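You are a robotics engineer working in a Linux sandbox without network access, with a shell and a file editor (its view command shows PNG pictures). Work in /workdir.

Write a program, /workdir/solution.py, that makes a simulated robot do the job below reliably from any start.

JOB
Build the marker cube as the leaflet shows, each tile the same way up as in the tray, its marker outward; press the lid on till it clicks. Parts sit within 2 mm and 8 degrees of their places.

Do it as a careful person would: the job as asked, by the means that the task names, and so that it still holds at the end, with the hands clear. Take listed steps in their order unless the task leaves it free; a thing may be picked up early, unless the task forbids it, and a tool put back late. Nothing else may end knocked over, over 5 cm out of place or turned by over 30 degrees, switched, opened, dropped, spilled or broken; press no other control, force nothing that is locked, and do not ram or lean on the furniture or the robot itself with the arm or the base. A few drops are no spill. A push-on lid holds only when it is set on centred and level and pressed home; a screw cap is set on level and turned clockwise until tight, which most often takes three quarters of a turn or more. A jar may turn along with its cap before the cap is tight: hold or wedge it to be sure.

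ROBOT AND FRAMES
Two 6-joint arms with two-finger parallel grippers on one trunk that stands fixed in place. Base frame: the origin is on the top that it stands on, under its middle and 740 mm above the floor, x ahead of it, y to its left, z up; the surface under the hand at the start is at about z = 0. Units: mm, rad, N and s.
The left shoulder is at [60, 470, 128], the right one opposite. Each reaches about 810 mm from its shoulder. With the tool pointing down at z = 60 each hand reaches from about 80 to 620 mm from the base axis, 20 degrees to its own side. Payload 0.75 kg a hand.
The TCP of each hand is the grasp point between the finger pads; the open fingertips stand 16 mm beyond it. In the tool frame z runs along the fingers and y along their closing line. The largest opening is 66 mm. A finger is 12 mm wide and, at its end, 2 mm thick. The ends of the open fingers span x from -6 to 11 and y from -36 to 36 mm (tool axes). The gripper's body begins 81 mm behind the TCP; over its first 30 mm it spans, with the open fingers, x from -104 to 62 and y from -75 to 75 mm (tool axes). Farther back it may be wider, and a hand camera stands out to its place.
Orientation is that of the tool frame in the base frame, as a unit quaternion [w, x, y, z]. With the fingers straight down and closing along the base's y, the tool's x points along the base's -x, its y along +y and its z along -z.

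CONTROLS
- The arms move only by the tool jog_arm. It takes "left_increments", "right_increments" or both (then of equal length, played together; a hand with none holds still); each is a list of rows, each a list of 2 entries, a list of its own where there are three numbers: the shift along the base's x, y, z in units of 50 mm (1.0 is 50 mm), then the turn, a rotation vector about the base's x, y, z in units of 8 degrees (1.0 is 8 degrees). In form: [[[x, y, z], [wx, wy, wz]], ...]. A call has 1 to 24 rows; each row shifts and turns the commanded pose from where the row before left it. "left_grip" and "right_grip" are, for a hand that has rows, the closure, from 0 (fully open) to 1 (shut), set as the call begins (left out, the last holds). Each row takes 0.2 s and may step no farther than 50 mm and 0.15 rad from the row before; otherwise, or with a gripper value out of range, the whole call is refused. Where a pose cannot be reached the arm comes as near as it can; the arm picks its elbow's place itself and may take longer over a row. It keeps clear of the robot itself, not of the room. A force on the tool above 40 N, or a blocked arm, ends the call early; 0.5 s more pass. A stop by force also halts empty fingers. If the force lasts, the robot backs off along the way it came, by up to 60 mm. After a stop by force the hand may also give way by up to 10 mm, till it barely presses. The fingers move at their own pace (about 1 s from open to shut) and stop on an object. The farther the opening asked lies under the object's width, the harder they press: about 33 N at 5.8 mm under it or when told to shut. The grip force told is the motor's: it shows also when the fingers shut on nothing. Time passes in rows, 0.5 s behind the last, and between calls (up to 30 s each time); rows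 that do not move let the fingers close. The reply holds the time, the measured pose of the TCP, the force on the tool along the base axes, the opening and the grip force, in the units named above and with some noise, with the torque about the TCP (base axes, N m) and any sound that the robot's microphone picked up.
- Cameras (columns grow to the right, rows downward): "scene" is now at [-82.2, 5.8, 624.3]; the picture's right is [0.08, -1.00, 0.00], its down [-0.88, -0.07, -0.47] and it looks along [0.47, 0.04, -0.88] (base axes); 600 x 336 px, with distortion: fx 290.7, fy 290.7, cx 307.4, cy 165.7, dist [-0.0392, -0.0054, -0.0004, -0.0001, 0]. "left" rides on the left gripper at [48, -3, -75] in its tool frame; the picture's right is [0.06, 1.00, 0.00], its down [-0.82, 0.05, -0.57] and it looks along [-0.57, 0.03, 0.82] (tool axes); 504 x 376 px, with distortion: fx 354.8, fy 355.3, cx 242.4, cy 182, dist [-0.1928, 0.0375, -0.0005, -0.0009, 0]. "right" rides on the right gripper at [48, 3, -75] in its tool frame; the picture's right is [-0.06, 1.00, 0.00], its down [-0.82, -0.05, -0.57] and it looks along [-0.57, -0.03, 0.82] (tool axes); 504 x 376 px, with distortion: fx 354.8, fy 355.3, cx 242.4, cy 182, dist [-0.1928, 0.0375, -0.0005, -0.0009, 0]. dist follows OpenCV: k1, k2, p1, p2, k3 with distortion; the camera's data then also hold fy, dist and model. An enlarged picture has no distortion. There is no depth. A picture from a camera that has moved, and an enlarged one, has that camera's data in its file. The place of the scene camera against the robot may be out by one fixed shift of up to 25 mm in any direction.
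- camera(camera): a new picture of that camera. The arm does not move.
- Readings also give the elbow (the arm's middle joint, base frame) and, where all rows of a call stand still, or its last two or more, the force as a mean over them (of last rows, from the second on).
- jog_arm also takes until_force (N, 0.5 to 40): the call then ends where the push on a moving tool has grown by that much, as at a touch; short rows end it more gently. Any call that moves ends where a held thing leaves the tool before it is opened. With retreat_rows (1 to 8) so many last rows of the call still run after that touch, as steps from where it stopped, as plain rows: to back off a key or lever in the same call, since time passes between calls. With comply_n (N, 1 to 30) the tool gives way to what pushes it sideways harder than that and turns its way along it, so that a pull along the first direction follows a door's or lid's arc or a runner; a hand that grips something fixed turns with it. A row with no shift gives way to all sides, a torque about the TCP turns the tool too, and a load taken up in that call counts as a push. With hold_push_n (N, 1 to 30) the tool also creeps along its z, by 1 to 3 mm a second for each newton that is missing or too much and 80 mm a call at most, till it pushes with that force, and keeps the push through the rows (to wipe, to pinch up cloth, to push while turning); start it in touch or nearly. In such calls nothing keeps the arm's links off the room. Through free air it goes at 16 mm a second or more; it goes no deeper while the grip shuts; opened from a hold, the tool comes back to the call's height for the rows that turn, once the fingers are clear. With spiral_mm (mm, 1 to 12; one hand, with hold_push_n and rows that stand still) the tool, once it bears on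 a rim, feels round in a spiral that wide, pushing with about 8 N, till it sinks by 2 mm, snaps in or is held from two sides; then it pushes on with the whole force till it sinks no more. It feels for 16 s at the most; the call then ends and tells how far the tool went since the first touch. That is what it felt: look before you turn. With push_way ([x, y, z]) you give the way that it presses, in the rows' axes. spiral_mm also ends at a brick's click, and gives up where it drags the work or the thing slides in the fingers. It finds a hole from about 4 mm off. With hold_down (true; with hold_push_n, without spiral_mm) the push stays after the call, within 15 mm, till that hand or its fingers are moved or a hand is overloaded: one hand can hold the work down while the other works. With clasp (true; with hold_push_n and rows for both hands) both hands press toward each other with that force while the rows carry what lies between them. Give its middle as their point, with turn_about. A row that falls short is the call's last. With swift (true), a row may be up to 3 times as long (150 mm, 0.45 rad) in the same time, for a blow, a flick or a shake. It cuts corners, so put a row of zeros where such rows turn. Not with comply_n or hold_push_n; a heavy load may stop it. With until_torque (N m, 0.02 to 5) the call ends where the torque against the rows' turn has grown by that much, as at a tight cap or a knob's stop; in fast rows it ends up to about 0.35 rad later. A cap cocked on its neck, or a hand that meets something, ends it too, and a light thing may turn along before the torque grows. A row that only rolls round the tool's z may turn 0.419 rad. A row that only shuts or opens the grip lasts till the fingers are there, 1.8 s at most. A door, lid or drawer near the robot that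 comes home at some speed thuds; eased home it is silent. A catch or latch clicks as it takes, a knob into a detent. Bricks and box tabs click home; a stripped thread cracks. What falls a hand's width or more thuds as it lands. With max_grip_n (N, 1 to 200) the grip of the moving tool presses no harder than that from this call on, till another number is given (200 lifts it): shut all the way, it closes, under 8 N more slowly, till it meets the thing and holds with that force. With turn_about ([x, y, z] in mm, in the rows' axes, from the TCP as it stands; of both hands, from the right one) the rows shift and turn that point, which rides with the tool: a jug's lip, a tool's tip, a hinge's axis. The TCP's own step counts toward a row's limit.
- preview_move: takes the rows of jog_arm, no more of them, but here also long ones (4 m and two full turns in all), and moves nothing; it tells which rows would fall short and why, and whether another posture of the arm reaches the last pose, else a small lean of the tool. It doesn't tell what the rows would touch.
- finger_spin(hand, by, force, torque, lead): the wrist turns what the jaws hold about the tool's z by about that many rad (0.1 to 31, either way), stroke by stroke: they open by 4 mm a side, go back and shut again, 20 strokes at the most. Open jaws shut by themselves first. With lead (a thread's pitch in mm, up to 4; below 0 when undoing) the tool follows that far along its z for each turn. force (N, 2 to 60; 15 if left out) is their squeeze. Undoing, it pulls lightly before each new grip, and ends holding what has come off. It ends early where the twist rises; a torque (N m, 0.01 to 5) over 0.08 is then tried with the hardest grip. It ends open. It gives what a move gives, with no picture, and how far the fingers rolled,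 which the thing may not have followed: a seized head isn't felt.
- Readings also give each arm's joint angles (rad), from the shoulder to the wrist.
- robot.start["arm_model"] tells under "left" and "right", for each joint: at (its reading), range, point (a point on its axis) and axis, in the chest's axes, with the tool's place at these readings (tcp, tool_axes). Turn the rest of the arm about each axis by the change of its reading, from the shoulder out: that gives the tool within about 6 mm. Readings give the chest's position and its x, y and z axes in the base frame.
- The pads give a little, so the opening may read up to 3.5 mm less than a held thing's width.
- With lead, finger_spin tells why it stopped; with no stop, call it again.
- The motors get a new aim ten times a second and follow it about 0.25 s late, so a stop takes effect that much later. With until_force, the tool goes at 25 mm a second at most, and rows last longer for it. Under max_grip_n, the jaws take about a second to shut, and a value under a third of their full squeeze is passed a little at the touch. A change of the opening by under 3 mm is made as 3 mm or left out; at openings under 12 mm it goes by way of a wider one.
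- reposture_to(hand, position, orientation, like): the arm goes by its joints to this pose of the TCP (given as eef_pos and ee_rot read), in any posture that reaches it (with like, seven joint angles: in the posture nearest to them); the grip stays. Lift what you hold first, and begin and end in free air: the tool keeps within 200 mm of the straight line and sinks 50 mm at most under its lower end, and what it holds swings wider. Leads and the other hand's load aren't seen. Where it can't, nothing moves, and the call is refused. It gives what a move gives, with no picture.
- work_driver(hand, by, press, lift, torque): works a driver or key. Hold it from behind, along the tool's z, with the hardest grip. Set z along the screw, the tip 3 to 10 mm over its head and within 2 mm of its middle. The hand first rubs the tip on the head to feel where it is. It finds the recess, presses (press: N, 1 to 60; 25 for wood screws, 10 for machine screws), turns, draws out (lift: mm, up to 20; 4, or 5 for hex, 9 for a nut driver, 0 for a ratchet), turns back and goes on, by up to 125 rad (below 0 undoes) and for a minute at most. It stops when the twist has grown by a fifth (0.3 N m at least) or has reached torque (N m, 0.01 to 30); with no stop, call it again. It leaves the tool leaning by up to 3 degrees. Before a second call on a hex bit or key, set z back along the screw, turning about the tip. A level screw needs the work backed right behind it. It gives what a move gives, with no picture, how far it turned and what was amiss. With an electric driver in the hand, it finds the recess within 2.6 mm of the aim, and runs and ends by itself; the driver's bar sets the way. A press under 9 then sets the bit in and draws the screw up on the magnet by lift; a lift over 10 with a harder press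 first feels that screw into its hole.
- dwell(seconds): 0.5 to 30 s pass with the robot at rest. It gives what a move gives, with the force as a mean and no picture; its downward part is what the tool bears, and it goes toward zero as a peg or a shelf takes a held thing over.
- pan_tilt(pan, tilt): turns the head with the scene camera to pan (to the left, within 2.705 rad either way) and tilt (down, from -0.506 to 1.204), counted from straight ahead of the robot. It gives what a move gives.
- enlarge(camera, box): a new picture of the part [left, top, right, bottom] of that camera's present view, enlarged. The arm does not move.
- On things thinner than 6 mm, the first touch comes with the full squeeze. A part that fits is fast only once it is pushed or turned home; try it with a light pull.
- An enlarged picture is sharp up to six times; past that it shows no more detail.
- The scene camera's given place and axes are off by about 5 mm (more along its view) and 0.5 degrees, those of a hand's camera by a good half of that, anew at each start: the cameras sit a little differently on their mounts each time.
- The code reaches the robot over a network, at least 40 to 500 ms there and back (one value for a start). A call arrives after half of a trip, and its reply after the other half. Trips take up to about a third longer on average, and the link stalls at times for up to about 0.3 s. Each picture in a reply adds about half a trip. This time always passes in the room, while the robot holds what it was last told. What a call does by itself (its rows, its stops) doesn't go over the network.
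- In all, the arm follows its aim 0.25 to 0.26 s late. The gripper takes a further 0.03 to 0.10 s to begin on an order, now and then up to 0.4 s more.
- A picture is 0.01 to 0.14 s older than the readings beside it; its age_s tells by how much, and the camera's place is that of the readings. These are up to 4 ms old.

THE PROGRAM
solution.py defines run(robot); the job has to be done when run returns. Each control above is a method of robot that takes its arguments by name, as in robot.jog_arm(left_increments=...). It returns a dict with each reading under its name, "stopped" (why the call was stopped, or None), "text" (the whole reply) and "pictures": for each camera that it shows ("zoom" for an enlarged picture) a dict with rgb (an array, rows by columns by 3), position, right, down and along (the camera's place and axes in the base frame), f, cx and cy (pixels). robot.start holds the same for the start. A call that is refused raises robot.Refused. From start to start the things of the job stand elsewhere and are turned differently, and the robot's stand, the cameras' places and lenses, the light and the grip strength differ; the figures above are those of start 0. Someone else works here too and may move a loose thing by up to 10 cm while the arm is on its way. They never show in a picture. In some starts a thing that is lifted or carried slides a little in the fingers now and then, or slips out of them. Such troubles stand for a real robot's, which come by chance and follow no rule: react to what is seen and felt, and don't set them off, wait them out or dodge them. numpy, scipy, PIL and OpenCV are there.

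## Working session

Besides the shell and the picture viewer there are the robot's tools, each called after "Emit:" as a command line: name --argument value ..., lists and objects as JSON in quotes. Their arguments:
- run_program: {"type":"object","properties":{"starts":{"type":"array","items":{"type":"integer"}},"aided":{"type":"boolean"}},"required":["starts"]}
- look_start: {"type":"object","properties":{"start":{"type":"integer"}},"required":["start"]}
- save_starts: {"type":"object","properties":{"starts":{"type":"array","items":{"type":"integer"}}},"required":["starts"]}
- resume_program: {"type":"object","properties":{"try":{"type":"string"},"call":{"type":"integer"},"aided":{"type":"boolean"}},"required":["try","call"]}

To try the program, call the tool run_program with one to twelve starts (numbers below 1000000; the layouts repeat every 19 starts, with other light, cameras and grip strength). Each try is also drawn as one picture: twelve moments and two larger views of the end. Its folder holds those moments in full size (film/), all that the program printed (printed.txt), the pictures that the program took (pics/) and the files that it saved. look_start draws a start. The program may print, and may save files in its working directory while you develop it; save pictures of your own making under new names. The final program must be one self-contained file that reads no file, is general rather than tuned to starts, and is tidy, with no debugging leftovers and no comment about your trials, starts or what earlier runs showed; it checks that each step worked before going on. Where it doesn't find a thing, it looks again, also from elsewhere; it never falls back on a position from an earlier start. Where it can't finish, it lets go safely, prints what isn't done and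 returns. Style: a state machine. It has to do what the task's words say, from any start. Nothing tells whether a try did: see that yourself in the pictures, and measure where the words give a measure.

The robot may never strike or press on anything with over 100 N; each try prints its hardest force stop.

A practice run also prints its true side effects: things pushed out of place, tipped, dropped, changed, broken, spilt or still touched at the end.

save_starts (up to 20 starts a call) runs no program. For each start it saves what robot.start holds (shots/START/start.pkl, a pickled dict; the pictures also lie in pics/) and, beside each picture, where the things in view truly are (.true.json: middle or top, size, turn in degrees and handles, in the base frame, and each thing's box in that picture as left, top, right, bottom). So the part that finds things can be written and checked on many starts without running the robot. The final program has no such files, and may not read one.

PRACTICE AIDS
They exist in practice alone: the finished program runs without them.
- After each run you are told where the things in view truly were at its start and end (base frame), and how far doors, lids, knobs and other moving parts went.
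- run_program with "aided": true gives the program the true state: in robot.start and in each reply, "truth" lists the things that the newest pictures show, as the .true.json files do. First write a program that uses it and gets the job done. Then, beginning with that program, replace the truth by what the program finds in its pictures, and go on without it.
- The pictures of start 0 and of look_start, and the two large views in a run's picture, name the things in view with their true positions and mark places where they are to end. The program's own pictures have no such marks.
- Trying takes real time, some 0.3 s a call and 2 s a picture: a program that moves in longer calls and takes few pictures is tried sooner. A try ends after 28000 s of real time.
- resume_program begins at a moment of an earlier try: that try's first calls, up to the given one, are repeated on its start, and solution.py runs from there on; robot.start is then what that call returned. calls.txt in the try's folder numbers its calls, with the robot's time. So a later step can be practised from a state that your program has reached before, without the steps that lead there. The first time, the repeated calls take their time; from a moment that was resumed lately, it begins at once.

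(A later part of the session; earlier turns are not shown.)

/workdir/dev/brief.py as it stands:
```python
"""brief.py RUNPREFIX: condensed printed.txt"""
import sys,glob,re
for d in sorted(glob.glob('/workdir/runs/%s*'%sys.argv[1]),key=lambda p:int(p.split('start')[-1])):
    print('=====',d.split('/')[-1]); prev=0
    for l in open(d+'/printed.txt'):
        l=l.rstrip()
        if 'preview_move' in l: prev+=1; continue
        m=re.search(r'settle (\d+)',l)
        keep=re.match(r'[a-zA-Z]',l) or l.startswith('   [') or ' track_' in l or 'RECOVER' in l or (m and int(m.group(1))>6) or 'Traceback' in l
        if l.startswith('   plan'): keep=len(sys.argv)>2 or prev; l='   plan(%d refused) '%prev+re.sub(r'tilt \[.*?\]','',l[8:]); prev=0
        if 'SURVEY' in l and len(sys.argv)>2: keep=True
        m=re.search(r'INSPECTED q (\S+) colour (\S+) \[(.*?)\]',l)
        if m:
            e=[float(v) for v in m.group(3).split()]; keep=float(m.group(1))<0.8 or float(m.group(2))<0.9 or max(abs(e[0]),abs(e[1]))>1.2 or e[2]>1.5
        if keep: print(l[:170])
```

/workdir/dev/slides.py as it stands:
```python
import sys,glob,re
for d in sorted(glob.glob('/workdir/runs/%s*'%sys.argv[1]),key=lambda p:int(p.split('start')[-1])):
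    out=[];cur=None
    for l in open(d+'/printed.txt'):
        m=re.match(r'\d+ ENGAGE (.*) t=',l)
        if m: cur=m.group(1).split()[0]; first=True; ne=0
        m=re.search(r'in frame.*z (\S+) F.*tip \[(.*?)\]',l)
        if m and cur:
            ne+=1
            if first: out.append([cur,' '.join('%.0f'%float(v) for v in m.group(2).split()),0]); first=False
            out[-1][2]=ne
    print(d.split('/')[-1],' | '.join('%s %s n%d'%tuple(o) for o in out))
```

```bash
cd /workdir; python dev/brief.py 019 | cut -c1-170; python dev/slides.py 019
```

```text
===== 019_start13
      219 INSPECTED q 1.00 colour 1.00 [ 0.09 -0.08  1.7 ] yaw -0.1 tilt [-0.2 -0.3]
   [222 jog_arm] None ['heard: snap']
the cube is built
===== 019_start14
   settle 10 left [0.03 1.02 4.63]
   [244 jog_arm] None ['heard: snap']
the cube is built
===== 019_start15
      62 INSPECTED q 0.32 colour 0.71 [-0.01 -0.07 -0.75] yaw -0.0 tilt [-0.4  0.1]
      62 INSPECTED q 0.24 colour 1.00 [ 0.03 -0.04  6.79] yaw 0.0 tilt [0.2 0.2]
      62 INSPECTED q 0.24 colour 1.00 [ 0.02 -0.04  6.94] yaw 0.0 tilt [0.2 0.1]
      62 INSPECTED q 0.30 colour 1.00 [ 0.02 -0.09  9.62] yaw -0.0 tilt [ 0.5 -0.1]
      62 INSPECTED q 0.28 colour 1.00 [ 0.05 -0.02  9.73] yaw -0.0 tilt [ 0.8 -0.3]
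      62 INSPECTED q 0.42 colour 1.00 [ 0.04 -0.16 16.15] yaw -0.0 tilt [-0.  0.]
      62 INSPECTED q 0.42 colour 1.00 [ 0.04 -0.16 16.16] yaw -0.0 tilt [-0.   0.1]
      62 INSPECTED q 0.42 colour 1.00 [ 0.03 -0.16 16.18] yaw -0.0 tilt [-0.   0.1]
inspect: the rubber damper is not in the frame
62 RECOVER rubber damper t=79
survey: the rubber damper is not to be recognised
67 RECOVER rubber damper t=86
survey: the rubber damper is not to be recognised
72 RECOVER rubber damper t=91
survey: the rubber damper is not to be recognised
77 RECOVER rubber damper t=96
survey: the rubber damper is not to be recognised
82 RECOVER rubber damper t=101
survey: the rubber damper is not to be recognised
87 RECOVER rubber damper t=106
survey: the rubber damper is not to be recognised
92 RECOVER rubber damper t=110
survey: the rubber damper is not to be recognised
not fitted: rubber damper, motion sensor, red tile, green tile, yellow tile, orange tile, lid
===== 019_start16
   [216 jog_arm] None ['heard: snap']
the cube is built
===== 019_start17
      81 INSPECTED q 0.92 colour 0.79 [-0.03  0.03 -0.06] yaw 0.0 tilt [-0.1 -1. ]
   settle 8 left [0.25 0.74 5.63]
      219 track_frame Cube q 0.69 [170.85  23.4   -4.32] yaw -75.6 tilt [ 0.3 -0.1]
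   [246 jog_arm] None ['heard: snap']
the cube is built
===== 019_start18
      37 track_frame Cube q 0.67 [193.92  15.53  -5.15] yaw -58.2 tilt [-0.6  0.7]
approach: the rubber damper is not where it was
46 RECOVER rubber damper t=62
      71 track_frame Cube q 0.67 [194.41  15.28  -5.31] yaw -59.1 tilt [-0.2 -0.1]
      73 track_load Ring q 0.48 [195.89  15.77  30.54] yaw 0.8 tilt [-0.   0.1]
      73 track_frame Cube q 0.67 [194.39  14.85  -5.1 ] yaw -59.1 tilt [-0.1 -0.1]
      100 track_frame Cube q 0.69 [195.6   15.67  -4.9 ] yaw -59.9 tilt [-0.2 -0.1]
      105 INSPECTED q 0.96 colour 0.88 [ 0.08 -0.05  0.61] yaw -0.0 tilt [ 0.1 -0.5]
   settle 8 left [-0.22  0.16  2.93]
   settle 12 left [-0.36 -0.92  2.64]
      248 track_frame Cube q 0.69 [183.77  11.7   -7.02] yaw -61.6 tilt [ 0.  -0.1]
      264 track_frame Cube q 0.66 [190.48  -0.03  -4.53] yaw -58.0 tilt [-0.2 -0.5]
      271 track_frame Cube q 0.67 [190.32   0.27  -4.91] yaw -58.1 tilt [-0.3 -0.6]
   [272 jog_arm] None ['heard: snap']
      273 track_frame Cube q 0.70 [190.49   0.37  -4.89] yaw -58.0 tilt [-0.2 -0.8]
      276 track_frame Cube q 0.67 [190.58  -0.55  -5.15] yaw -57.9 tilt [-0.3 -1.1]
the cube is built
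===== 019_start19
      25 track_load Ring q 0.66 [158.42 -30.46  41.34] yaw -31.3 tilt [-0.2 -0.2]
      194 track_frame Cube q 0.69 [159.77 -34.13  -0.9 ] yaw -118.0 tilt [-0.2 -0.8]
      211 track_frame Cube q 0.67 [159.76 -30.78  -1.71] yaw -121.5 tilt [-0.2  0.1]
   [227 jog_arm] None ['heard: snap']
      232 track_frame Cube q 0.66 [160.32 -31.57  -4.43] yaw -121.0 tilt [-0.  -0.2]
      232 INSPECTED q 1.00 colour 1.00 [ 0.37 -0.42  1.55] yaw -0.1 tilt [0.2 0. ]
the cube is built
===== 019_start20
      58 track_load Ring q 0.53 [156.67 -24.32  32.51] yaw 18.9 tilt [ 0.1 -0.4]
      84 INSPECTED q 0.95 colour 0.88 [-0.03  0.15  0.26] yaw 0.0 tilt [-0.2 -0.7]
   settle 12 left [0.55 0.91 4.25]
      211 track_frame Cube q 0.70 [147.54 -23.05  -3.2 ] yaw -70.1 tilt [-0.  -0.3]
   settle 12 left [-0.12  0.95  4.36]
   [280 jog_arm] None ['heard: snap']
the cube is built
===== 019_start21
   settle 8 left [0.4  0.81 4.31]
   settle 9 left [-0.15 -0.64  4.24]
   [233 jog_arm] None ['heard: snap']
the cube is built
===== 019_start22
carry: the frame is not where it was
95 RECOVER motion sensor t=126
   settle 12 left [-0.56  0.52  3.84]
   plan(1 refused) left source [192.79 164.99  10.  ] yaw -179.2  tool yaw -89 tip [ -0. -13.  -2.] place yaw -2
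   settle 12 left [-1.03  2.23  0.73]
   settle 8 left [ 0.44 -0.42  4.26]
   settle 8 left [ 0.29 -0.65  4.65]
   [331 jog_arm] None ['heard: snap']
      340 INSPECTED q 0.51 colour 1.00 [-0.31  0.17 -3.41] yaw 0.7 tilt [2.7 0.8]
      340 INSPECTED q 0.26 colour 0.75 [ 0.05 -0.02  2.08] yaw -0.1 tilt [ 0.1 -2.8]
      340 INSPECTED q 0.24 colour 0.75 [ 0.14 -0.05  2.44] yaw -0.1 tilt [ 0.1 -3. ]
inspect: the lid is not in the frame
340 RECOVER lid t=437
survey: the frame is not to be seen
344 RECOVER lid t=444
survey: the frame is not to be seen
348 RECOVER lid t=451
survey: the frame is not to be seen
352 RECOVER lid t=459
survey: the frame is not to be seen
356 RECOVER lid t=468
survey: the frame is not to be seen
360 RECOVER lid t=476
survey: the frame is not to be seen
not fitted: lid
===== 019_start23
      95 INSPECTED q 0.93 colour 0.83 [0.17 0.12 0.39] yaw 0.0 tilt [-0.5 -0. ]
   [241 jog_arm] None ['heard: snap']
the cube is built
===== 019_start24
   settle 7 left [0.07 0.45 4.8 ]
      218 track_frame Cube q 0.69 [181.92  82.41  -2.19] yaw -86.6 tilt [-0.3 -0.3]
      222 track_frame Cube q 0.70 [181.61  82.52  -2.34] yaw -86.8 tilt [-0.3 -0.1]
   [231 jog_arm] None ['heard: snap']
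the cube is built
019_start13 brass 0 -0 2 n3 | rubber -2 -0 3 n3 | motion -1 -0 1 n3 | red 0 1 26 n3 | green 0 1 28 n4 | yellow 0 0 27 n3 | orange 0 0 32 n6 | lid 0 -13 -2 n3
019_start14 brass -0 -0 1 n4 | rubber -1 -0 4 n3 | motion 0 -0 2 n4 | red 0 -1 27 n3 | green 0 -1 27 n8 | yellow 0 -1 27 n4 | orange 0 -0 27 n3 | lid 0 -14 -2 n3
019_start15 brass 0 -0 2 n3 | rubber -2 -0 4 n3
019_start16 brass -2 -0 4 n3 | rubber -1 -0 5 n3 | motion -0 -0 3 n4 | red 0 1 27 n6 | green 0 0 27 n3 | yellow 0 0 27 n4 | orange 0 -2 26 n3 | lid 0 -14 -1 n3
019_start17 brass 0 -0 2 n3 | rubber -2 -0 4 n3 | motion 0 -0 3 n3 | red 0 0 26 n3 | green 0 -0 32 n4 | yellow 0 -1 31 n9 | orange 0 -0 27 n6 | lid -14 -0 -3 n3
019_start18 brass -1 -4 5 n4 | rubber 1 -4 6 n3 | motion 0 -4 4 n3 | red -0 -0 27 n4 | green -0 1 28 n4 | yellow -0 0 26 n4 | orange 0 0 28 n8 | lid -4 13 -1 n3
019_start19 brass 0 -0 3 n3 | rubber -0 -0 4 n4 | motion -0 -0 2 n3 | red 0 0 27 n3 | green 0 0 27 n4 | yellow 0 0 27 n3 | orange 0 1 28 n3 | lid 13 0 -1 n4
019_start20 brass -0 -0 1 n4 | rubber -0 -0 5 n3 | motion 0 -0 3 n3 | red 0 1 27 n5 | green 0 1 27 n10 | yellow 0 1 26 n4 | orange 0 0 26 n3 | lid -13 -0 -1 n4
019_start21 brass 1 -0 2 n4 | rubber -1 -0 5 n3 | motion 1 -0 3 n3 | red 0 -0 28 n3 | green -0 1 28 n3 | yellow -0 -1 27 n3 | orange -0 0 28 n3 | lid 0 -13 -2 n3
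019_start22 brass 0 -0 8 n7 | rubber -0 -0 5 n4 | motion -1 -0 2 n4 | red 0 1 26 n3 | green 0 -0 27 n3 | yellow 0 1 32 n6 | orange 0 0 28 n4 | lid 0 -14 -3 n13
019_start23 brass -0 0 2 n3 | rubber -1 -0 5 n3 | motion -0 -0 2 n6 | red 0 0 27 n3 | green 0 -0 26 n3 | yellow 0 -1 27 n3 | orange -0 -0 27 n3 | lid 0 -13 -2 n3
019_start24 brass -1 -0 2 n3 | rubber -2 -0 4 n3 | motion 1 -0 2 n3 | red 0 -0 26 n4 | green 0 1 27 n3 | yellow 0 -1 26 n4 | orange 0 1 26 n3 | lid -13 -0 -3 n3
```

```bash
cd /workdir; ls; wc -l src/*.py; cat src/00*.py src/1*.py 2>/dev/null
```

```text
dev
pics
runs
shots
solution.py
src
start0
   14 src/00_head.py
   67 src/10_geom.py
  211 src/20_shapes.py
  234 src/25_vision.py
  335 src/30_arm.py
  249 src/35_parts.py
  348 src/40_job.py
 1458 total
"""Builds the marker cube: three rings onto the pin, four tiles into the frame, the lid on top.

Lengths are in mm and poses are 4x4 matrices in the base frame, as the arm's motors read it.
The motors misjudge where a hand truly is, so every grasp and every fit is aimed with that hand's
own camera, which sees the fingers, the held part and the frame in one picture.
"""
import enum
import functools
import itertools

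import cv2
import numpy as np
from scipy.spatial import ConvexHull
from scipy.spatial.transform import Rotation


# ---------------------------------------------------------------------------------------------
# Poses
# ---------------------------------------------------------------------------------------------

def pose(R=None, p=(0, 0, 0)):
    T = np.eye(4)
    T[:3, 3] = p
    if R is not None:
        T[:3, :3] = R
    return T


def shift(x=0, y=0, z=0):
    return pose(None, (x, y, z))


def rotation(vector):
    return cv2.Rodrigues(np.array(vector, float))[0]


def rotation_vector(R):
    return Rotation.from_matrix(R[:3, :3]).as_rotvec()


def turn(axis, degrees):
    return pose(rotation(np.radians(degrees) * np.eye(3)["xyz".index(axis)]))


def about(point, T):
    """The motion T, carried out about a point instead of the origin."""
    return shift(*point) @ T @ shift(*-np.asarray(point, float))


def inverse(T):
    return pose(T[:3, :3].T, -T[:3, :3].T @ T[:3, 3])


def apply(T, points):
    return np.asarray(points, float) @ T[:3, :3].T + T[:3, 3]


def unit(v):
    return v / np.maximum(np.linalg.norm(v, axis=-1, keepdims=True), 1e-9)


def nearest_rotation(columns):
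    u, _, v = np.linalg.svd(np.array(columns, float).T)
    return u @ v


def angle_between(a, b):
    return np.degrees(np.arccos(np.clip(unit(np.asarray(a, float)) @ unit(np.asarray(b, float)), -1, 1)))


def swing(a, b):
    """The smallest rotation that takes direction a to direction b."""
    return pose(rotation(unit(np.cross(a, b)) * np.radians(angle_between(a, b))))


def yaw_of(T):
    return np.degrees(np.arctan2(T[1, 0], T[0, 0]))


UP = np.array([0.0, 0.0, 1.0])
DOWN = pose(np.diag([-1.0, 1.0, -1.0]))
```

```bash
cd /workdir; cat src/20_shapes.py src/25_vision.py
```

```text
# ---------------------------------------------------------------------------------------------
# Shapes. Each gives the edges that can be seen from an eye, and convex solids that hide others.
# An edge sample is a row: point, tangent, outward direction, colour step (zeros if unknown).
# ---------------------------------------------------------------------------------------------

BRIGHT = np.ones(3) / np.sqrt(3)
NO_STEP = np.zeros(3)


def box_corners(low, high):
    return np.array(list(itertools.product(*zip(low, high))), float)


def solid(corners):
    return np.unique(ConvexHull(corners).equations.round(5), axis=0)


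def hidden(points, eye, solids, margin):
    """Which points lie in or behind one of the solids, grown by the margin."""
    result = np.zeros(len(points), bool)
    for planes in solids:
        height = points @ planes[:, :3].T + planes[:, 3] - margin
        rate = (eye - points) @ planes[:, :3].T
        crossing = -height / np.where(abs(rate) < 1e-9, 1e-9, rate)
        enter = np.where(rate <= -1e-9, crossing, 0).max(axis=1)
        leave = np.where(rate > -1e-9, crossing, 1).min(axis=1)
        result |= np.maximum(enter, 0) < np.minimum(leave, 1)
    return result


def samples(points, tangent, outward=NO_STEP, step=NO_STEP):
    return np.hstack([np.broadcast_to(part, np.shape(points)) for part in (points, tangent, outward, step)])


def segment(a, b, spacing, outward=NO_STEP, step=NO_STEP):
    a, b = np.array(a, float), np.array(b, float)
    count = max(1, round(np.linalg.norm(b - a) / spacing))
    return samples(a + ((np.arange(count) + 0.5) / count)[:, None] * (b - a), unit(b - a), outward, step)


def moved(rows, T):
    return np.hstack([apply(T, rows[:, :3]), rows[:, 3:6] @ T[:3, :3].T, rows[:, 6:9] @ T[:3, :3].T, rows[:, 9:]])


def rounded_edges(rows, radius, colour_key, eye):
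    """Edges between two faces, whose normals stand in a row's last six columns."""
    first, second = rows[:, 6:9], rows[:, 9:]
    core = rows[:, :3] - radius * (first + second)
    a, b = (((eye - core) * normal).sum(axis=1, keepdims=True) for normal in (first, second))
    outward = unit(abs(b) * first + abs(a) * second)
    outline = samples(core + radius * outward, rows[:, 3:6], outward, colour_key)[(a * b < 0)[:, 0]]
    crease = samples(core + radius * unit(first + second), rows[:, 3:6])[((a > 0) & (b > 0))[:, 0]]
    return outline, crease


class Ring:
    """A ring with its origin at the middle of its underside."""
    RADIUS, BORE = 13.0, 3.4

    def __init__(self, height, colour_key):
        self.height, self.key = height, unit(np.array(colour_key, float))
        self.centre = np.array([0, 0, height / 2])
        angles = np.arange(48) * np.pi / 24
        radial = np.c_[np.cos(angles), np.sin(angles), np.zeros(48)]
        tangent = np.cross(UP, radial)
        self.rims = np.vstack([samples(radial * self.RADIUS + z * UP, tangent, radial, side * UP)
                               for z, side in ((0, -1), (height, 1))])
        self.bores = [samples(radial[::3] * self.BORE + z * UP, tangent[::3]) for z in (0.7, height - 0.7)]
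        self.corners = self.rims[::2, :3]
        self.solids = [solid(self.corners)]

    def edges(self, eye):
        rows = list(rounded_edges(self.rims, 0.4, self.key, eye))
        facing = unit(eye - self.centre)[2]
        if abs(facing) > 0.35:
            rows.append(self.bores[int(facing > 0)])
        distance = np.hypot(*eye[:2])
        if distance > 2 * self.RADIUS:
            for sign in (-1, 1):
                angle = np.arctan2(eye[1], eye[0]) + sign * np.arccos(self.RADIUS / distance)
                radial = np.array([np.cos(angle), np.sin(angle), 0])
                foot = radial * self.RADIUS
                rows.append(segment(foot + UP, foot + (self.height - 1) * UP, 2, radial, self.key))
        return np.vstack(rows)


class Plate:
    """A rounded slab with a marker of 9 by 9 cells; face is the marker's pose (x right, y up, z out)."""

    def __init__(self, low, high, rounding, colour_key, face, cell, border):
        self.rounding, self.key = rounding, unit(np.array(colour_key, float))
        self.face, self.cell = face, cell
        self.corners = box_corners(low, high)
        self.centre = self.corners.mean(axis=0)
        self.solids = [solid(self.corners)]
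        rims = []
        for a, b in itertools.combinations(self.corners, 2):
            if np.count_nonzero(a != b) == 1:
                normals = [np.sign(a - self.centre) * axis for axis in np.eye(3)[a == b]]
                rims.append(segment(a + unit(b - a) * rounding, b - unit(b - a) * rounding, 1.6, *normals))
        self.rims = np.vstack(rims)
        self.marker = np.vstack([
            moved(segment((-half + 1, half, 0), (half - 1, half, 0), 2.0, (0, 1, 0), step), face @ turn("z", angle))
            for half, step in ((3.5 * cell + border, BRIGHT), (3.5 * cell, -BRIGHT)) for angle in (0, 90, 180, 270)])

    def faces(self, eye):
        return unit(apply(inverse(self.face), eye))[2] > 0.12

    def edges(self, eye):
        outline = rounded_edges(self.rims, self.rounding, self.key, eye)[0]
        return np.vstack([outline, self.marker]) if self.faces(eye) else outline

    def cells(self):
        """The middles of the marker's cells, row by row from the top."""
        row, column = np.divmod(np.arange(81), 9)
        return apply(self.face, np.c_[column - 4, 4 - row, np.zeros(81)] * self.cell)


class Frame:
    """The cube's frame: a base, a pin and four slotted posts. Its origin is the middle of its foot."""
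    HALF, HEIGHT, BASE, PIN_TOP, SLOT = 28.0, 50.0, 6.0, 41.5, 24.2

    def __init__(self):
        half, top, lip, root, inner, outer = self.HALF, self.HEIGHT, 17.1, 20.15, 21.65, 26.35
        section = [(half, half), (lip, half), (lip, outer), (root, outer), (root, inner), (lip, inner),
                   (lip, lip), (inner, lip), (inner, root), (outer, root), (outer, lip), (half, lip)]
        quarter = np.vstack(
            [segment((*section[i - 1], top), (*section[i], top), 1.6) for i in range(12)]
            + [segment((*section[i], self.BASE + 2), (*section[i], top - 2), 5) for i in (0, 1, 2, 5, 6, 7, 10, 11)]
            + [segment((-x, half, z), (x, half, z), 3) for x, z in ((26, 0.7), (16, self.BASE))])
        blocks = [((root, root), (half, half)), ((lip, outer), (half, half)),
                  ((outer, lip), (half, half)), ((lip, lip), (inner, inner))]
        turns = [turn("z", 90 * k) for k in range(4)]
        self.rows = np.vstack([moved(quarter, T) for T in turns])
        self.solids = [solid(apply(T, box_corners((*low, 0), (*high, top)))) for T in turns for low, high in blocks]
        self.solids += [solid(box_corners((-half, -half, 0), (half, half, self.BASE))),
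                        solid(box_corners((-3, -3, 0), (3, 3, self.PIN_TOP)))]
        self.corners = box_corners((-half, -half, 0), (half, half, top))
        self.centre = self.corners.mean(axis=0)

    def edges(self, eye):
        return self.rows[~hidden(self.rows[:, :3], eye, self.solids, -0.03)]


class Cube:
    """The frame with the parts that are in it so far, given as (shape, place) pairs."""

    def __init__(self, frame, contents):
        self.frame, self.contents = frame, contents
        self.corners, self.centre = frame.corners, frame.centre
        self.filling = [solid(apply(place, shape.corners)) for shape, place in contents]
        self.solids = frame.solids + self.filling

    def edges(self, eye):
        """The parts have some play, so their edges are sampled more thinly than the frame's."""
        rows = self.frame.edges(eye)
        rows = rows[~hidden(rows[:, :3], eye, self.filling, 0.1)]
        for (shape, place), own in zip(self.contents, self.filling):
            more = moved(shape.edges(apply(inverse(place), eye))[::2], place)
            others = [planes for planes in self.solids if planes is not own]
            rows = np.vstack([rows, more[~hidden(more[:, :3], eye, others, 0.7)]])
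        return rows


class Fingers:
    """Both fingers at some opening, in the tool frame."""
    TIP = np.array([3.55, 0.0, 16.4])    # midway between the ends of the fingers

    def __init__(self, opening):
        self.centre = self.TIP
        near, far, outer = (8.63, -0.07, 16.4), (-1.5, -0.07, 16.4), (8.63, 1.0, 16.4)
        lines = [(near, far, 1.2, (0, -1, 0)), (far, (-14.1, 3.39, -18.6), 2.0, (0, -1, 0)),
                 (outer, (14.86, 13.25, -13.6), 2.0, (1, 0, 0))]
        blade = np.array([near, far, outer, (-1.5, 1.0, 16.4), *box_corners((-23.5, 6, -45), (21.5, 26, -45))])
        knuckle = box_corners((-24, 1, -66), (24, 75, -36))
        rows, self.solids = [], []
        for side in (-1, 1):
            T = shift(y=side * opening / 2) @ pose(np.diag([1, side, 1]))
            rows += [moved(segment(*line, -BRIGHT)[1:], T) for line in lines]
            self.solids += [solid(apply(T, blade)), solid(apply(T, knuckle))]
        self.rows = np.vstack(rows)

    def edges(self, eye):
        return self.rows


class Block:
    """A convex thing that is only in the way."""

    def __init__(self, corners):
        self.solids = [solid(corners)]


@functools.cache
def gripper_skin(opening):
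    """Points on the fingers and on the gripper's body, in the tool frame."""
    tip = np.array(list(itertools.product((-1.5, 3.5, 8.6), (0, 1.5), [16.4])))
    root = np.array(list(itertools.product((-23.5, -1, 21.5), (6, 26), [-45])))
    blade = np.vstack(np.linspace(tip, root, 11)) + [0, opening / 2, 0]
    rail = itertools.product((-30, 0, 30), np.linspace(-75, 75, 11), (-62, -111))
    bracket = itertools.product(np.linspace(-104, 62, 12), (-30, 0, 30), (-81, -111))
    camera = itertools.product((35, 50, 66), (-22, 0, 22), [-68])
    return np.vstack([blade, blade * [1, -1, 1], *rail, *bracket, *camera])


def clearance(points, obstacles):
    """How far the points stay outside the obstacles, which are (shape, pose) pairs."""
    return min((apply(inverse(T), points) @ planes[:, :3].T + planes[:, 3]).max(axis=1).min()
               for shape, T in obstacles for planes in shape.solids)


# ---------------------------------------------------------------------------------------------
# Pictures
# ---------------------------------------------------------------------------------------------

class View:
    """One picture with its camera. Blockers are (shape, pose) pairs that hide parts of it."""

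    def __init__(self, picture, camera=None, blockers=()):
        self.rgb = picture["rgb"]
        self.size = np.array(self.rgb.shape[1::-1])
        axes = nearest_rotation([picture["right"], picture["down"], picture["along"]])
        self.pose = pose(axes, picture["position"]) if camera is None else camera
        self.eye = self.pose[:3, 3]
        self.focal = np.array([picture["f"], picture.get("fy", picture["f"])], float)
        self.middle = np.array([picture["cx"], picture["cy"]], float)
        self.distortion = np.array(picture.get("dist", np.zeros(5)), float)
        self.blockers = list(blockers)
        self.gradients = {}

    def project(self, points):
        local = (np.asarray(points, float) - self.eye) @ self.pose[:3, :3]
        x, y = np.moveaxis(local[..., :2] / np.maximum(local[..., 2:], 1e-3), -1, 0)
        k1, k2, p1, p2, _ = self.distortion
        r2 = np.minimum(x * x + y * y, 2.0)
        gain = 1 + k1 * r2 + k2 * r2 * r2
        return np.stack([x * gain + 2 * p1 * x * y + p2 * (r2 + 2 * x * x),
                         y * gain + p1 * (r2 + 2 * y * y) + 2 * p2 * x * y], -1) * self.focal + self.middle

    def ray(self, pixel):
        pixels = (np.asarray(pixel, float).reshape(-1, 1, 2) - self.middle) / self.focal
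        xy = cv2.undistortPointsIter(pixels, np.eye(3), self.distortion, None, None, (3, 20, 1e-8))[:, 0]
        return unit(np.c_[xy, np.ones(len(xy))] @ self.pose[:3, :3].T).reshape(*np.shape(pixel)[:-1], 3)

    def at_height(self, pixel, z):
        ray = self.ray(pixel)
        return self.eye + ray * (z - self.eye[2]) / np.minimum(ray[..., 2:], -1e-3)

    def scale(self, point):
        """Pixels to the millimetre at a point."""
        return self.focal[0] / np.linalg.norm(point - self.eye)

    def sees(self, points, blockers=(), margin=0.7):
        pixels = self.project(points)
        clear = ((pixels > 2) & (pixels < self.size - 3)).all(axis=1)
        for shape, T in self.blockers + list(blockers):
            clear &= ~hidden(apply(inverse(T), points), apply(inverse(T), self.eye), shape.solids, margin)
        return clear

    def colours(self, points):
        pixels = self.project(points).astype(np.float32)[None]
        return cv2.remap(self.rgb, pixels[..., 0], pixels[..., 1], cv2.INTER_LINEAR)[0]

    def gradient(self, blur):
        if blur not in self.gradients:
            image = cv2.GaussianBlur(self.rgb.astype(np.float32) * (blur * 1.25 / 16), (0, 0), blur)
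            self.gradients[blur] = [cv2.Sobel(image, -1, dx, 1 - dx, ksize=1) for dx in (1, 0)]
        return self.gradients[blur]

    def edges(self, shape, T, blockers=()):
        """The shape's edge samples in this picture: rows, pixels and outward normals."""
        rows = shape.edges(apply(inverse(T), self.eye))
        world = moved(rows, T)
        pixels = self.project(world[:, :3])
        along, outward = (self.project(world[:, :3] + 0.1 * world[:, i:i + 3]) - pixels for i in (3, 6))
        normals = unit(along[:, ::-1] * [-1, 1])
        normals[(normals * outward).sum(axis=1) < 0] *= -1
        keep = np.linalg.norm(along, axis=1) > 0.02 * self.scale(T[:3, 3])
        keep &= self.sees(world[:, :3], blockers)
        return rows[keep], pixels[keep], normals[keep]

    def nearest_edges(self, pixels, normals, steps, reach):
        """How far along each normal the picture has a matching edge, and how strong that is (0 to 1)."""
        offsets = np.arange(-np.ceil(reach), np.ceil(reach) + 0.01, 0.5)
        probe = (pixels[:, None] + offsets[None, :, None] * normals[:, None]).astype(np.float32)
        gx, gy = (cv2.remap(g, probe[..., 0], probe[..., 1], cv2.INTER_CUBIC)
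                  for g in self.gradient(1.0 if reach < 7 else 1.5))
        nx, ny = normals[:, 0, None, None], normals[:, 1, None, None]
        across, along = gx * nx + gy * ny, gy * nx - gx * ny
        known = steps.any(axis=1)[:, None]
        strength = np.where(known, -(across * steps[:, None]).sum(axis=2), np.linalg.norm(across, axis=2))
        slant = np.where(known, abs((along * steps[:, None]).sum(axis=2)), np.linalg.norm(along, axis=2))
        middle = strength[:, 1:-1]
        peak = (middle >= strength[:, :-2]) & (middle > strength[:, 2:]) & (middle > np.maximum(0.35, 1.5 * slant[:, 1:-1]))
        score = peak * np.minimum(middle, 2.0) * np.exp(-0.5 * (offsets[1:-1] / (0.6 * reach)) ** 2)
        best, found = score.argmax(axis=1) + 1, score.max(axis=1) > 0
        before, top, after = (strength[np.arange(len(best)), best + i] for i in (-1, 0, 1))
        offset = offsets[best] + 0.25 * (before - after) / np.minimum(before - 2 * top + after, -1e-9)
        return found * offset, found * np.minimum(top / 2, 1)


def fit(view, shape, guess, spread, reach, blockers=()):
    """Refines a pose on the picture's edges, starting up to reach (mm) off.

    The spread (mm, degrees) says how far the guess may be wrong. Returns the pose and the share of
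    the shape's edge samples that lie on an edge of the picture.
    """
    prior = np.diag(1 / np.r_[np.broadcast_to(spread[0], 3), np.radians(np.broadcast_to(spread[1], 3))] ** 2)
    scale = view.scale(apply(guess, shape.centre))
    close = max(1.0, 0.2 * scale)
    T = guess
    for span in np.geomspace(max(reach * scale, 2 * close), 2 * close, 6):
        rows, pixels, normals = view.edges(shape, T, blockers)
        if len(rows) < 15:
            return guess, 0.0
        offsets, strengths = view.nearest_edges(pixels, normals, rows[:, 9:], span)
        targets = pixels + offsets[:, None] * normals
        arms = rows[:, :3] - shape.centre
        for round_ in range(4):
            pixels = view.project(apply(T, rows[:, :3]))
            misses = ((targets - pixels) * normals).sum(axis=1)
            slope = np.stack([((view.project(apply(T, rows[:, :3] + 1e-3 * axis)) - pixels) * normals).sum(axis=1)
                              for axis in np.eye(3)], axis=1) * 1e3
            jacobian = np.hstack([slope, np.cross(arms, slope)])
            width = max(0.7 * close, 0.6 * span / (1 + round_))
            weights = strengths / (1 + (misses / width) ** 2) ** 2 / width ** 2
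            back = about(-shape.centre, inverse(T) @ guess)
            step = np.linalg.solve(jacobian.T @ (jacobian * weights[:, None]) + prior,
                                   jacobian.T @ (weights * misses) + prior @ np.r_[back[:3, 3], rotation_vector(back)])
            T = T @ about(shape.centre, pose(rotation(step[3:]), step[:3]))
    return T, float(((strengths > 0) & (abs(misses) < close)).mean())


def slide(view, T, point, pixels):
    """The pose swung about the camera, so that a point of it moves by so many pixels."""
    at = view.project(apply(T, point))
    return about(view.eye, swing(view.ray(at), view.ray(at + pixels))) @ T


def search(view, shape, guesses, reach, blockers=()):
    """Slides each guess over the picture by up to reach (mm) till it lies best on edges; the best come first."""
    scale = view.scale(apply(guesses[0], shape.centre))
    shrink = min(1.0, 1.8 / scale)
    reach = int(reach * scale * shrink) + 1
    image = cv2.resize(view.rgb.astype(np.float32), None, fx=shrink, fy=shrink, interpolation=cv2.INTER_AREA)
    gx, gy = (cv2.Sobel(cv2.GaussianBlur(image, (0, 0), 1.0), -1, dx, 1 - dx, ksize=1) for dx in (1, 0))

    @functools.cache
    def response(direction, step):
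        c, s = np.cos(direction * np.pi / 12), np.sin(direction * np.pi / 12)
        across, along = gx * c + gy * s, gy * c - gx * s
        if any(step):
            margin = -across @ step - abs(along @ step)
        else:
            margin = np.linalg.norm(across, axis=2) - np.linalg.norm(along, axis=2)
        return np.pad(np.tanh(np.maximum(margin, 0) / 14), reach + 1, constant_values=0.15)

    found = []
    for T in guesses:
        rows, pixels, normals = view.edges(shape, T, blockers)
        directions = np.round(np.arctan2(normals[:, 1], normals[:, 0]) * 12 / np.pi).astype(int)
        directions %= np.where(rows[:, 9:].any(axis=1), 24, 12)
        votes = np.zeros((2 * reach + 1, 2 * reach + 1))
        for (u, v), direction, step in zip(((pixels + 0.5) * shrink).astype(int) + 1, directions, rows[:, 9:]):
            votes += response(direction, tuple(step))[v:v + 2 * reach + 1, u:u + 2 * reach + 1]
        row, column = np.unravel_index(votes.argmax(), votes.shape)
        slid = slide(view, T, shape.centre, (np.array([column, row]) - reach) / shrink)
        found.append((votes[row, column] / (len(pixels) + 20), shift(*apply(slid, shape.centre) - apply(T, shape.centre)) @ T))
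    return [T for _, T in sorted(found, key=lambda item: -item[0])]


def track(view, shape, guess, reach, degrees, blockers=(), axis=UP):
    """Finds a shape within reach (mm) of a guess, turned by some degrees, most likely about the axis.

    Returns its pose and the quality of the fit.
    """
    sight = unit(apply(guess, shape.centre) - view.eye)
    depths = np.arange(-int(min(reach, 15) / 4), int(min(reach, 15) / 4) + 1) * 4
    angles = np.radians(np.arange(-int(degrees / 4), int(degrees / 4) + 1) * 4)
    guesses = [shift(*sight * depth) @ about(apply(guess, shape.centre), pose(rotation(angle * axis))) @ guess
               for depth in depths for angle in angles]
    fits = []
    for T in search(view, shape, guesses, reach, blockers)[:4]:
        T = fit(view, shape, T, (4, min(degrees, 4)), 1.6, blockers)[0]
        fits.append(fit(view, shape, T, (4, min(degrees, 4)), 0.7, blockers))
        if fits[-1][1] > 0.85:
            break
    return max(fits, key=lambda item: item[1])


class Colour:
    """A range of hues (degrees) with a least saturation."""

    def __init__(self, hue, tolerance, saturation):
        self.hue, self.tolerance, self.saturation = hue, tolerance, saturation

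    def matches(self, rgb, strictness=1):
        hsv = cv2.cvtColor(rgb.reshape(1, -1, 3).astype(np.float32) / 255, cv2.COLOR_RGB2HSV).reshape(rgb.shape)
        off = abs((hsv[..., 0] - self.hue + 180) % 360 - 180)
        return (off * strictness < self.tolerance) & (hsv[..., 1] > self.saturation) & (hsv[..., 2] > 0.1)


def patches(mask, least_area):
    """The convex outlines of the connected patches of a mask."""
    mask = cv2.morphologyEx(mask.astype(np.uint8), cv2.MORPH_CLOSE, np.ones((3, 3), np.uint8))
    contours = cv2.findContours(mask, cv2.RETR_EXTERNAL, cv2.CHAIN_APPROX_SIMPLE)[0]
    hulls = [cv2.convexHull(contour).astype(np.float32) for contour in contours]
    return [hull for hull in hulls if cv2.contourArea(hull) > least_area]


def centroid(hull):
    moments = cv2.moments(hull)
    return np.array([moments["m10"], moments["m01"]]) / max(moments["m00"], 1e-6)


def lay_on_patch(view, corners, T, patch):
    """Moves a pose level over the table till its outline covers a patch; returns it and the overlap."""
    def outline():
        return cv2.convexHull(view.project(apply(T, corners)).astype(np.float32))

    height = apply(T, corners)[:, 2].mean()
    target = view.at_height(centroid(patch), height)
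    T = shift(*(target - apply(T, corners).mean(axis=0))) @ T
    T = shift(*(target - view.at_height(centroid(outline()), height))) @ T
    common = cv2.intersectConvexConvex(outline(), patch)[0]
    return T, common / (cv2.contourArea(outline()) + cv2.contourArea(patch) - common)


def read_marker(view, plate, T):
    """The marker's 5 by 5 cells (True where white), or None where the picture shows no marker."""
    cells = plate.cells()
    if not plate.faces(apply(inverse(T), view.eye)):
        return None
    shades = view.colours(apply(T, cells)).min(axis=1).reshape(9, 9).astype(float)
    ring = np.maximum(*abs(np.mgrid[-4:5, -4:5]))
    seen = view.sees(apply(T, cells)).reshape(9, 9)
    if not seen[ring <= 2].all():
        return None
    white, black = np.percentile(shades[(ring == 4) & seen], 60), np.median(shades[(ring == 3) & seen])
    bright = shades > 0.45 * white + 0.55 * black
    if white < 1.6 * black + 15 or bright[(ring == 3) & seen].mean() > 0.15:
        return None
    return bright[2:7, 2:7]
```

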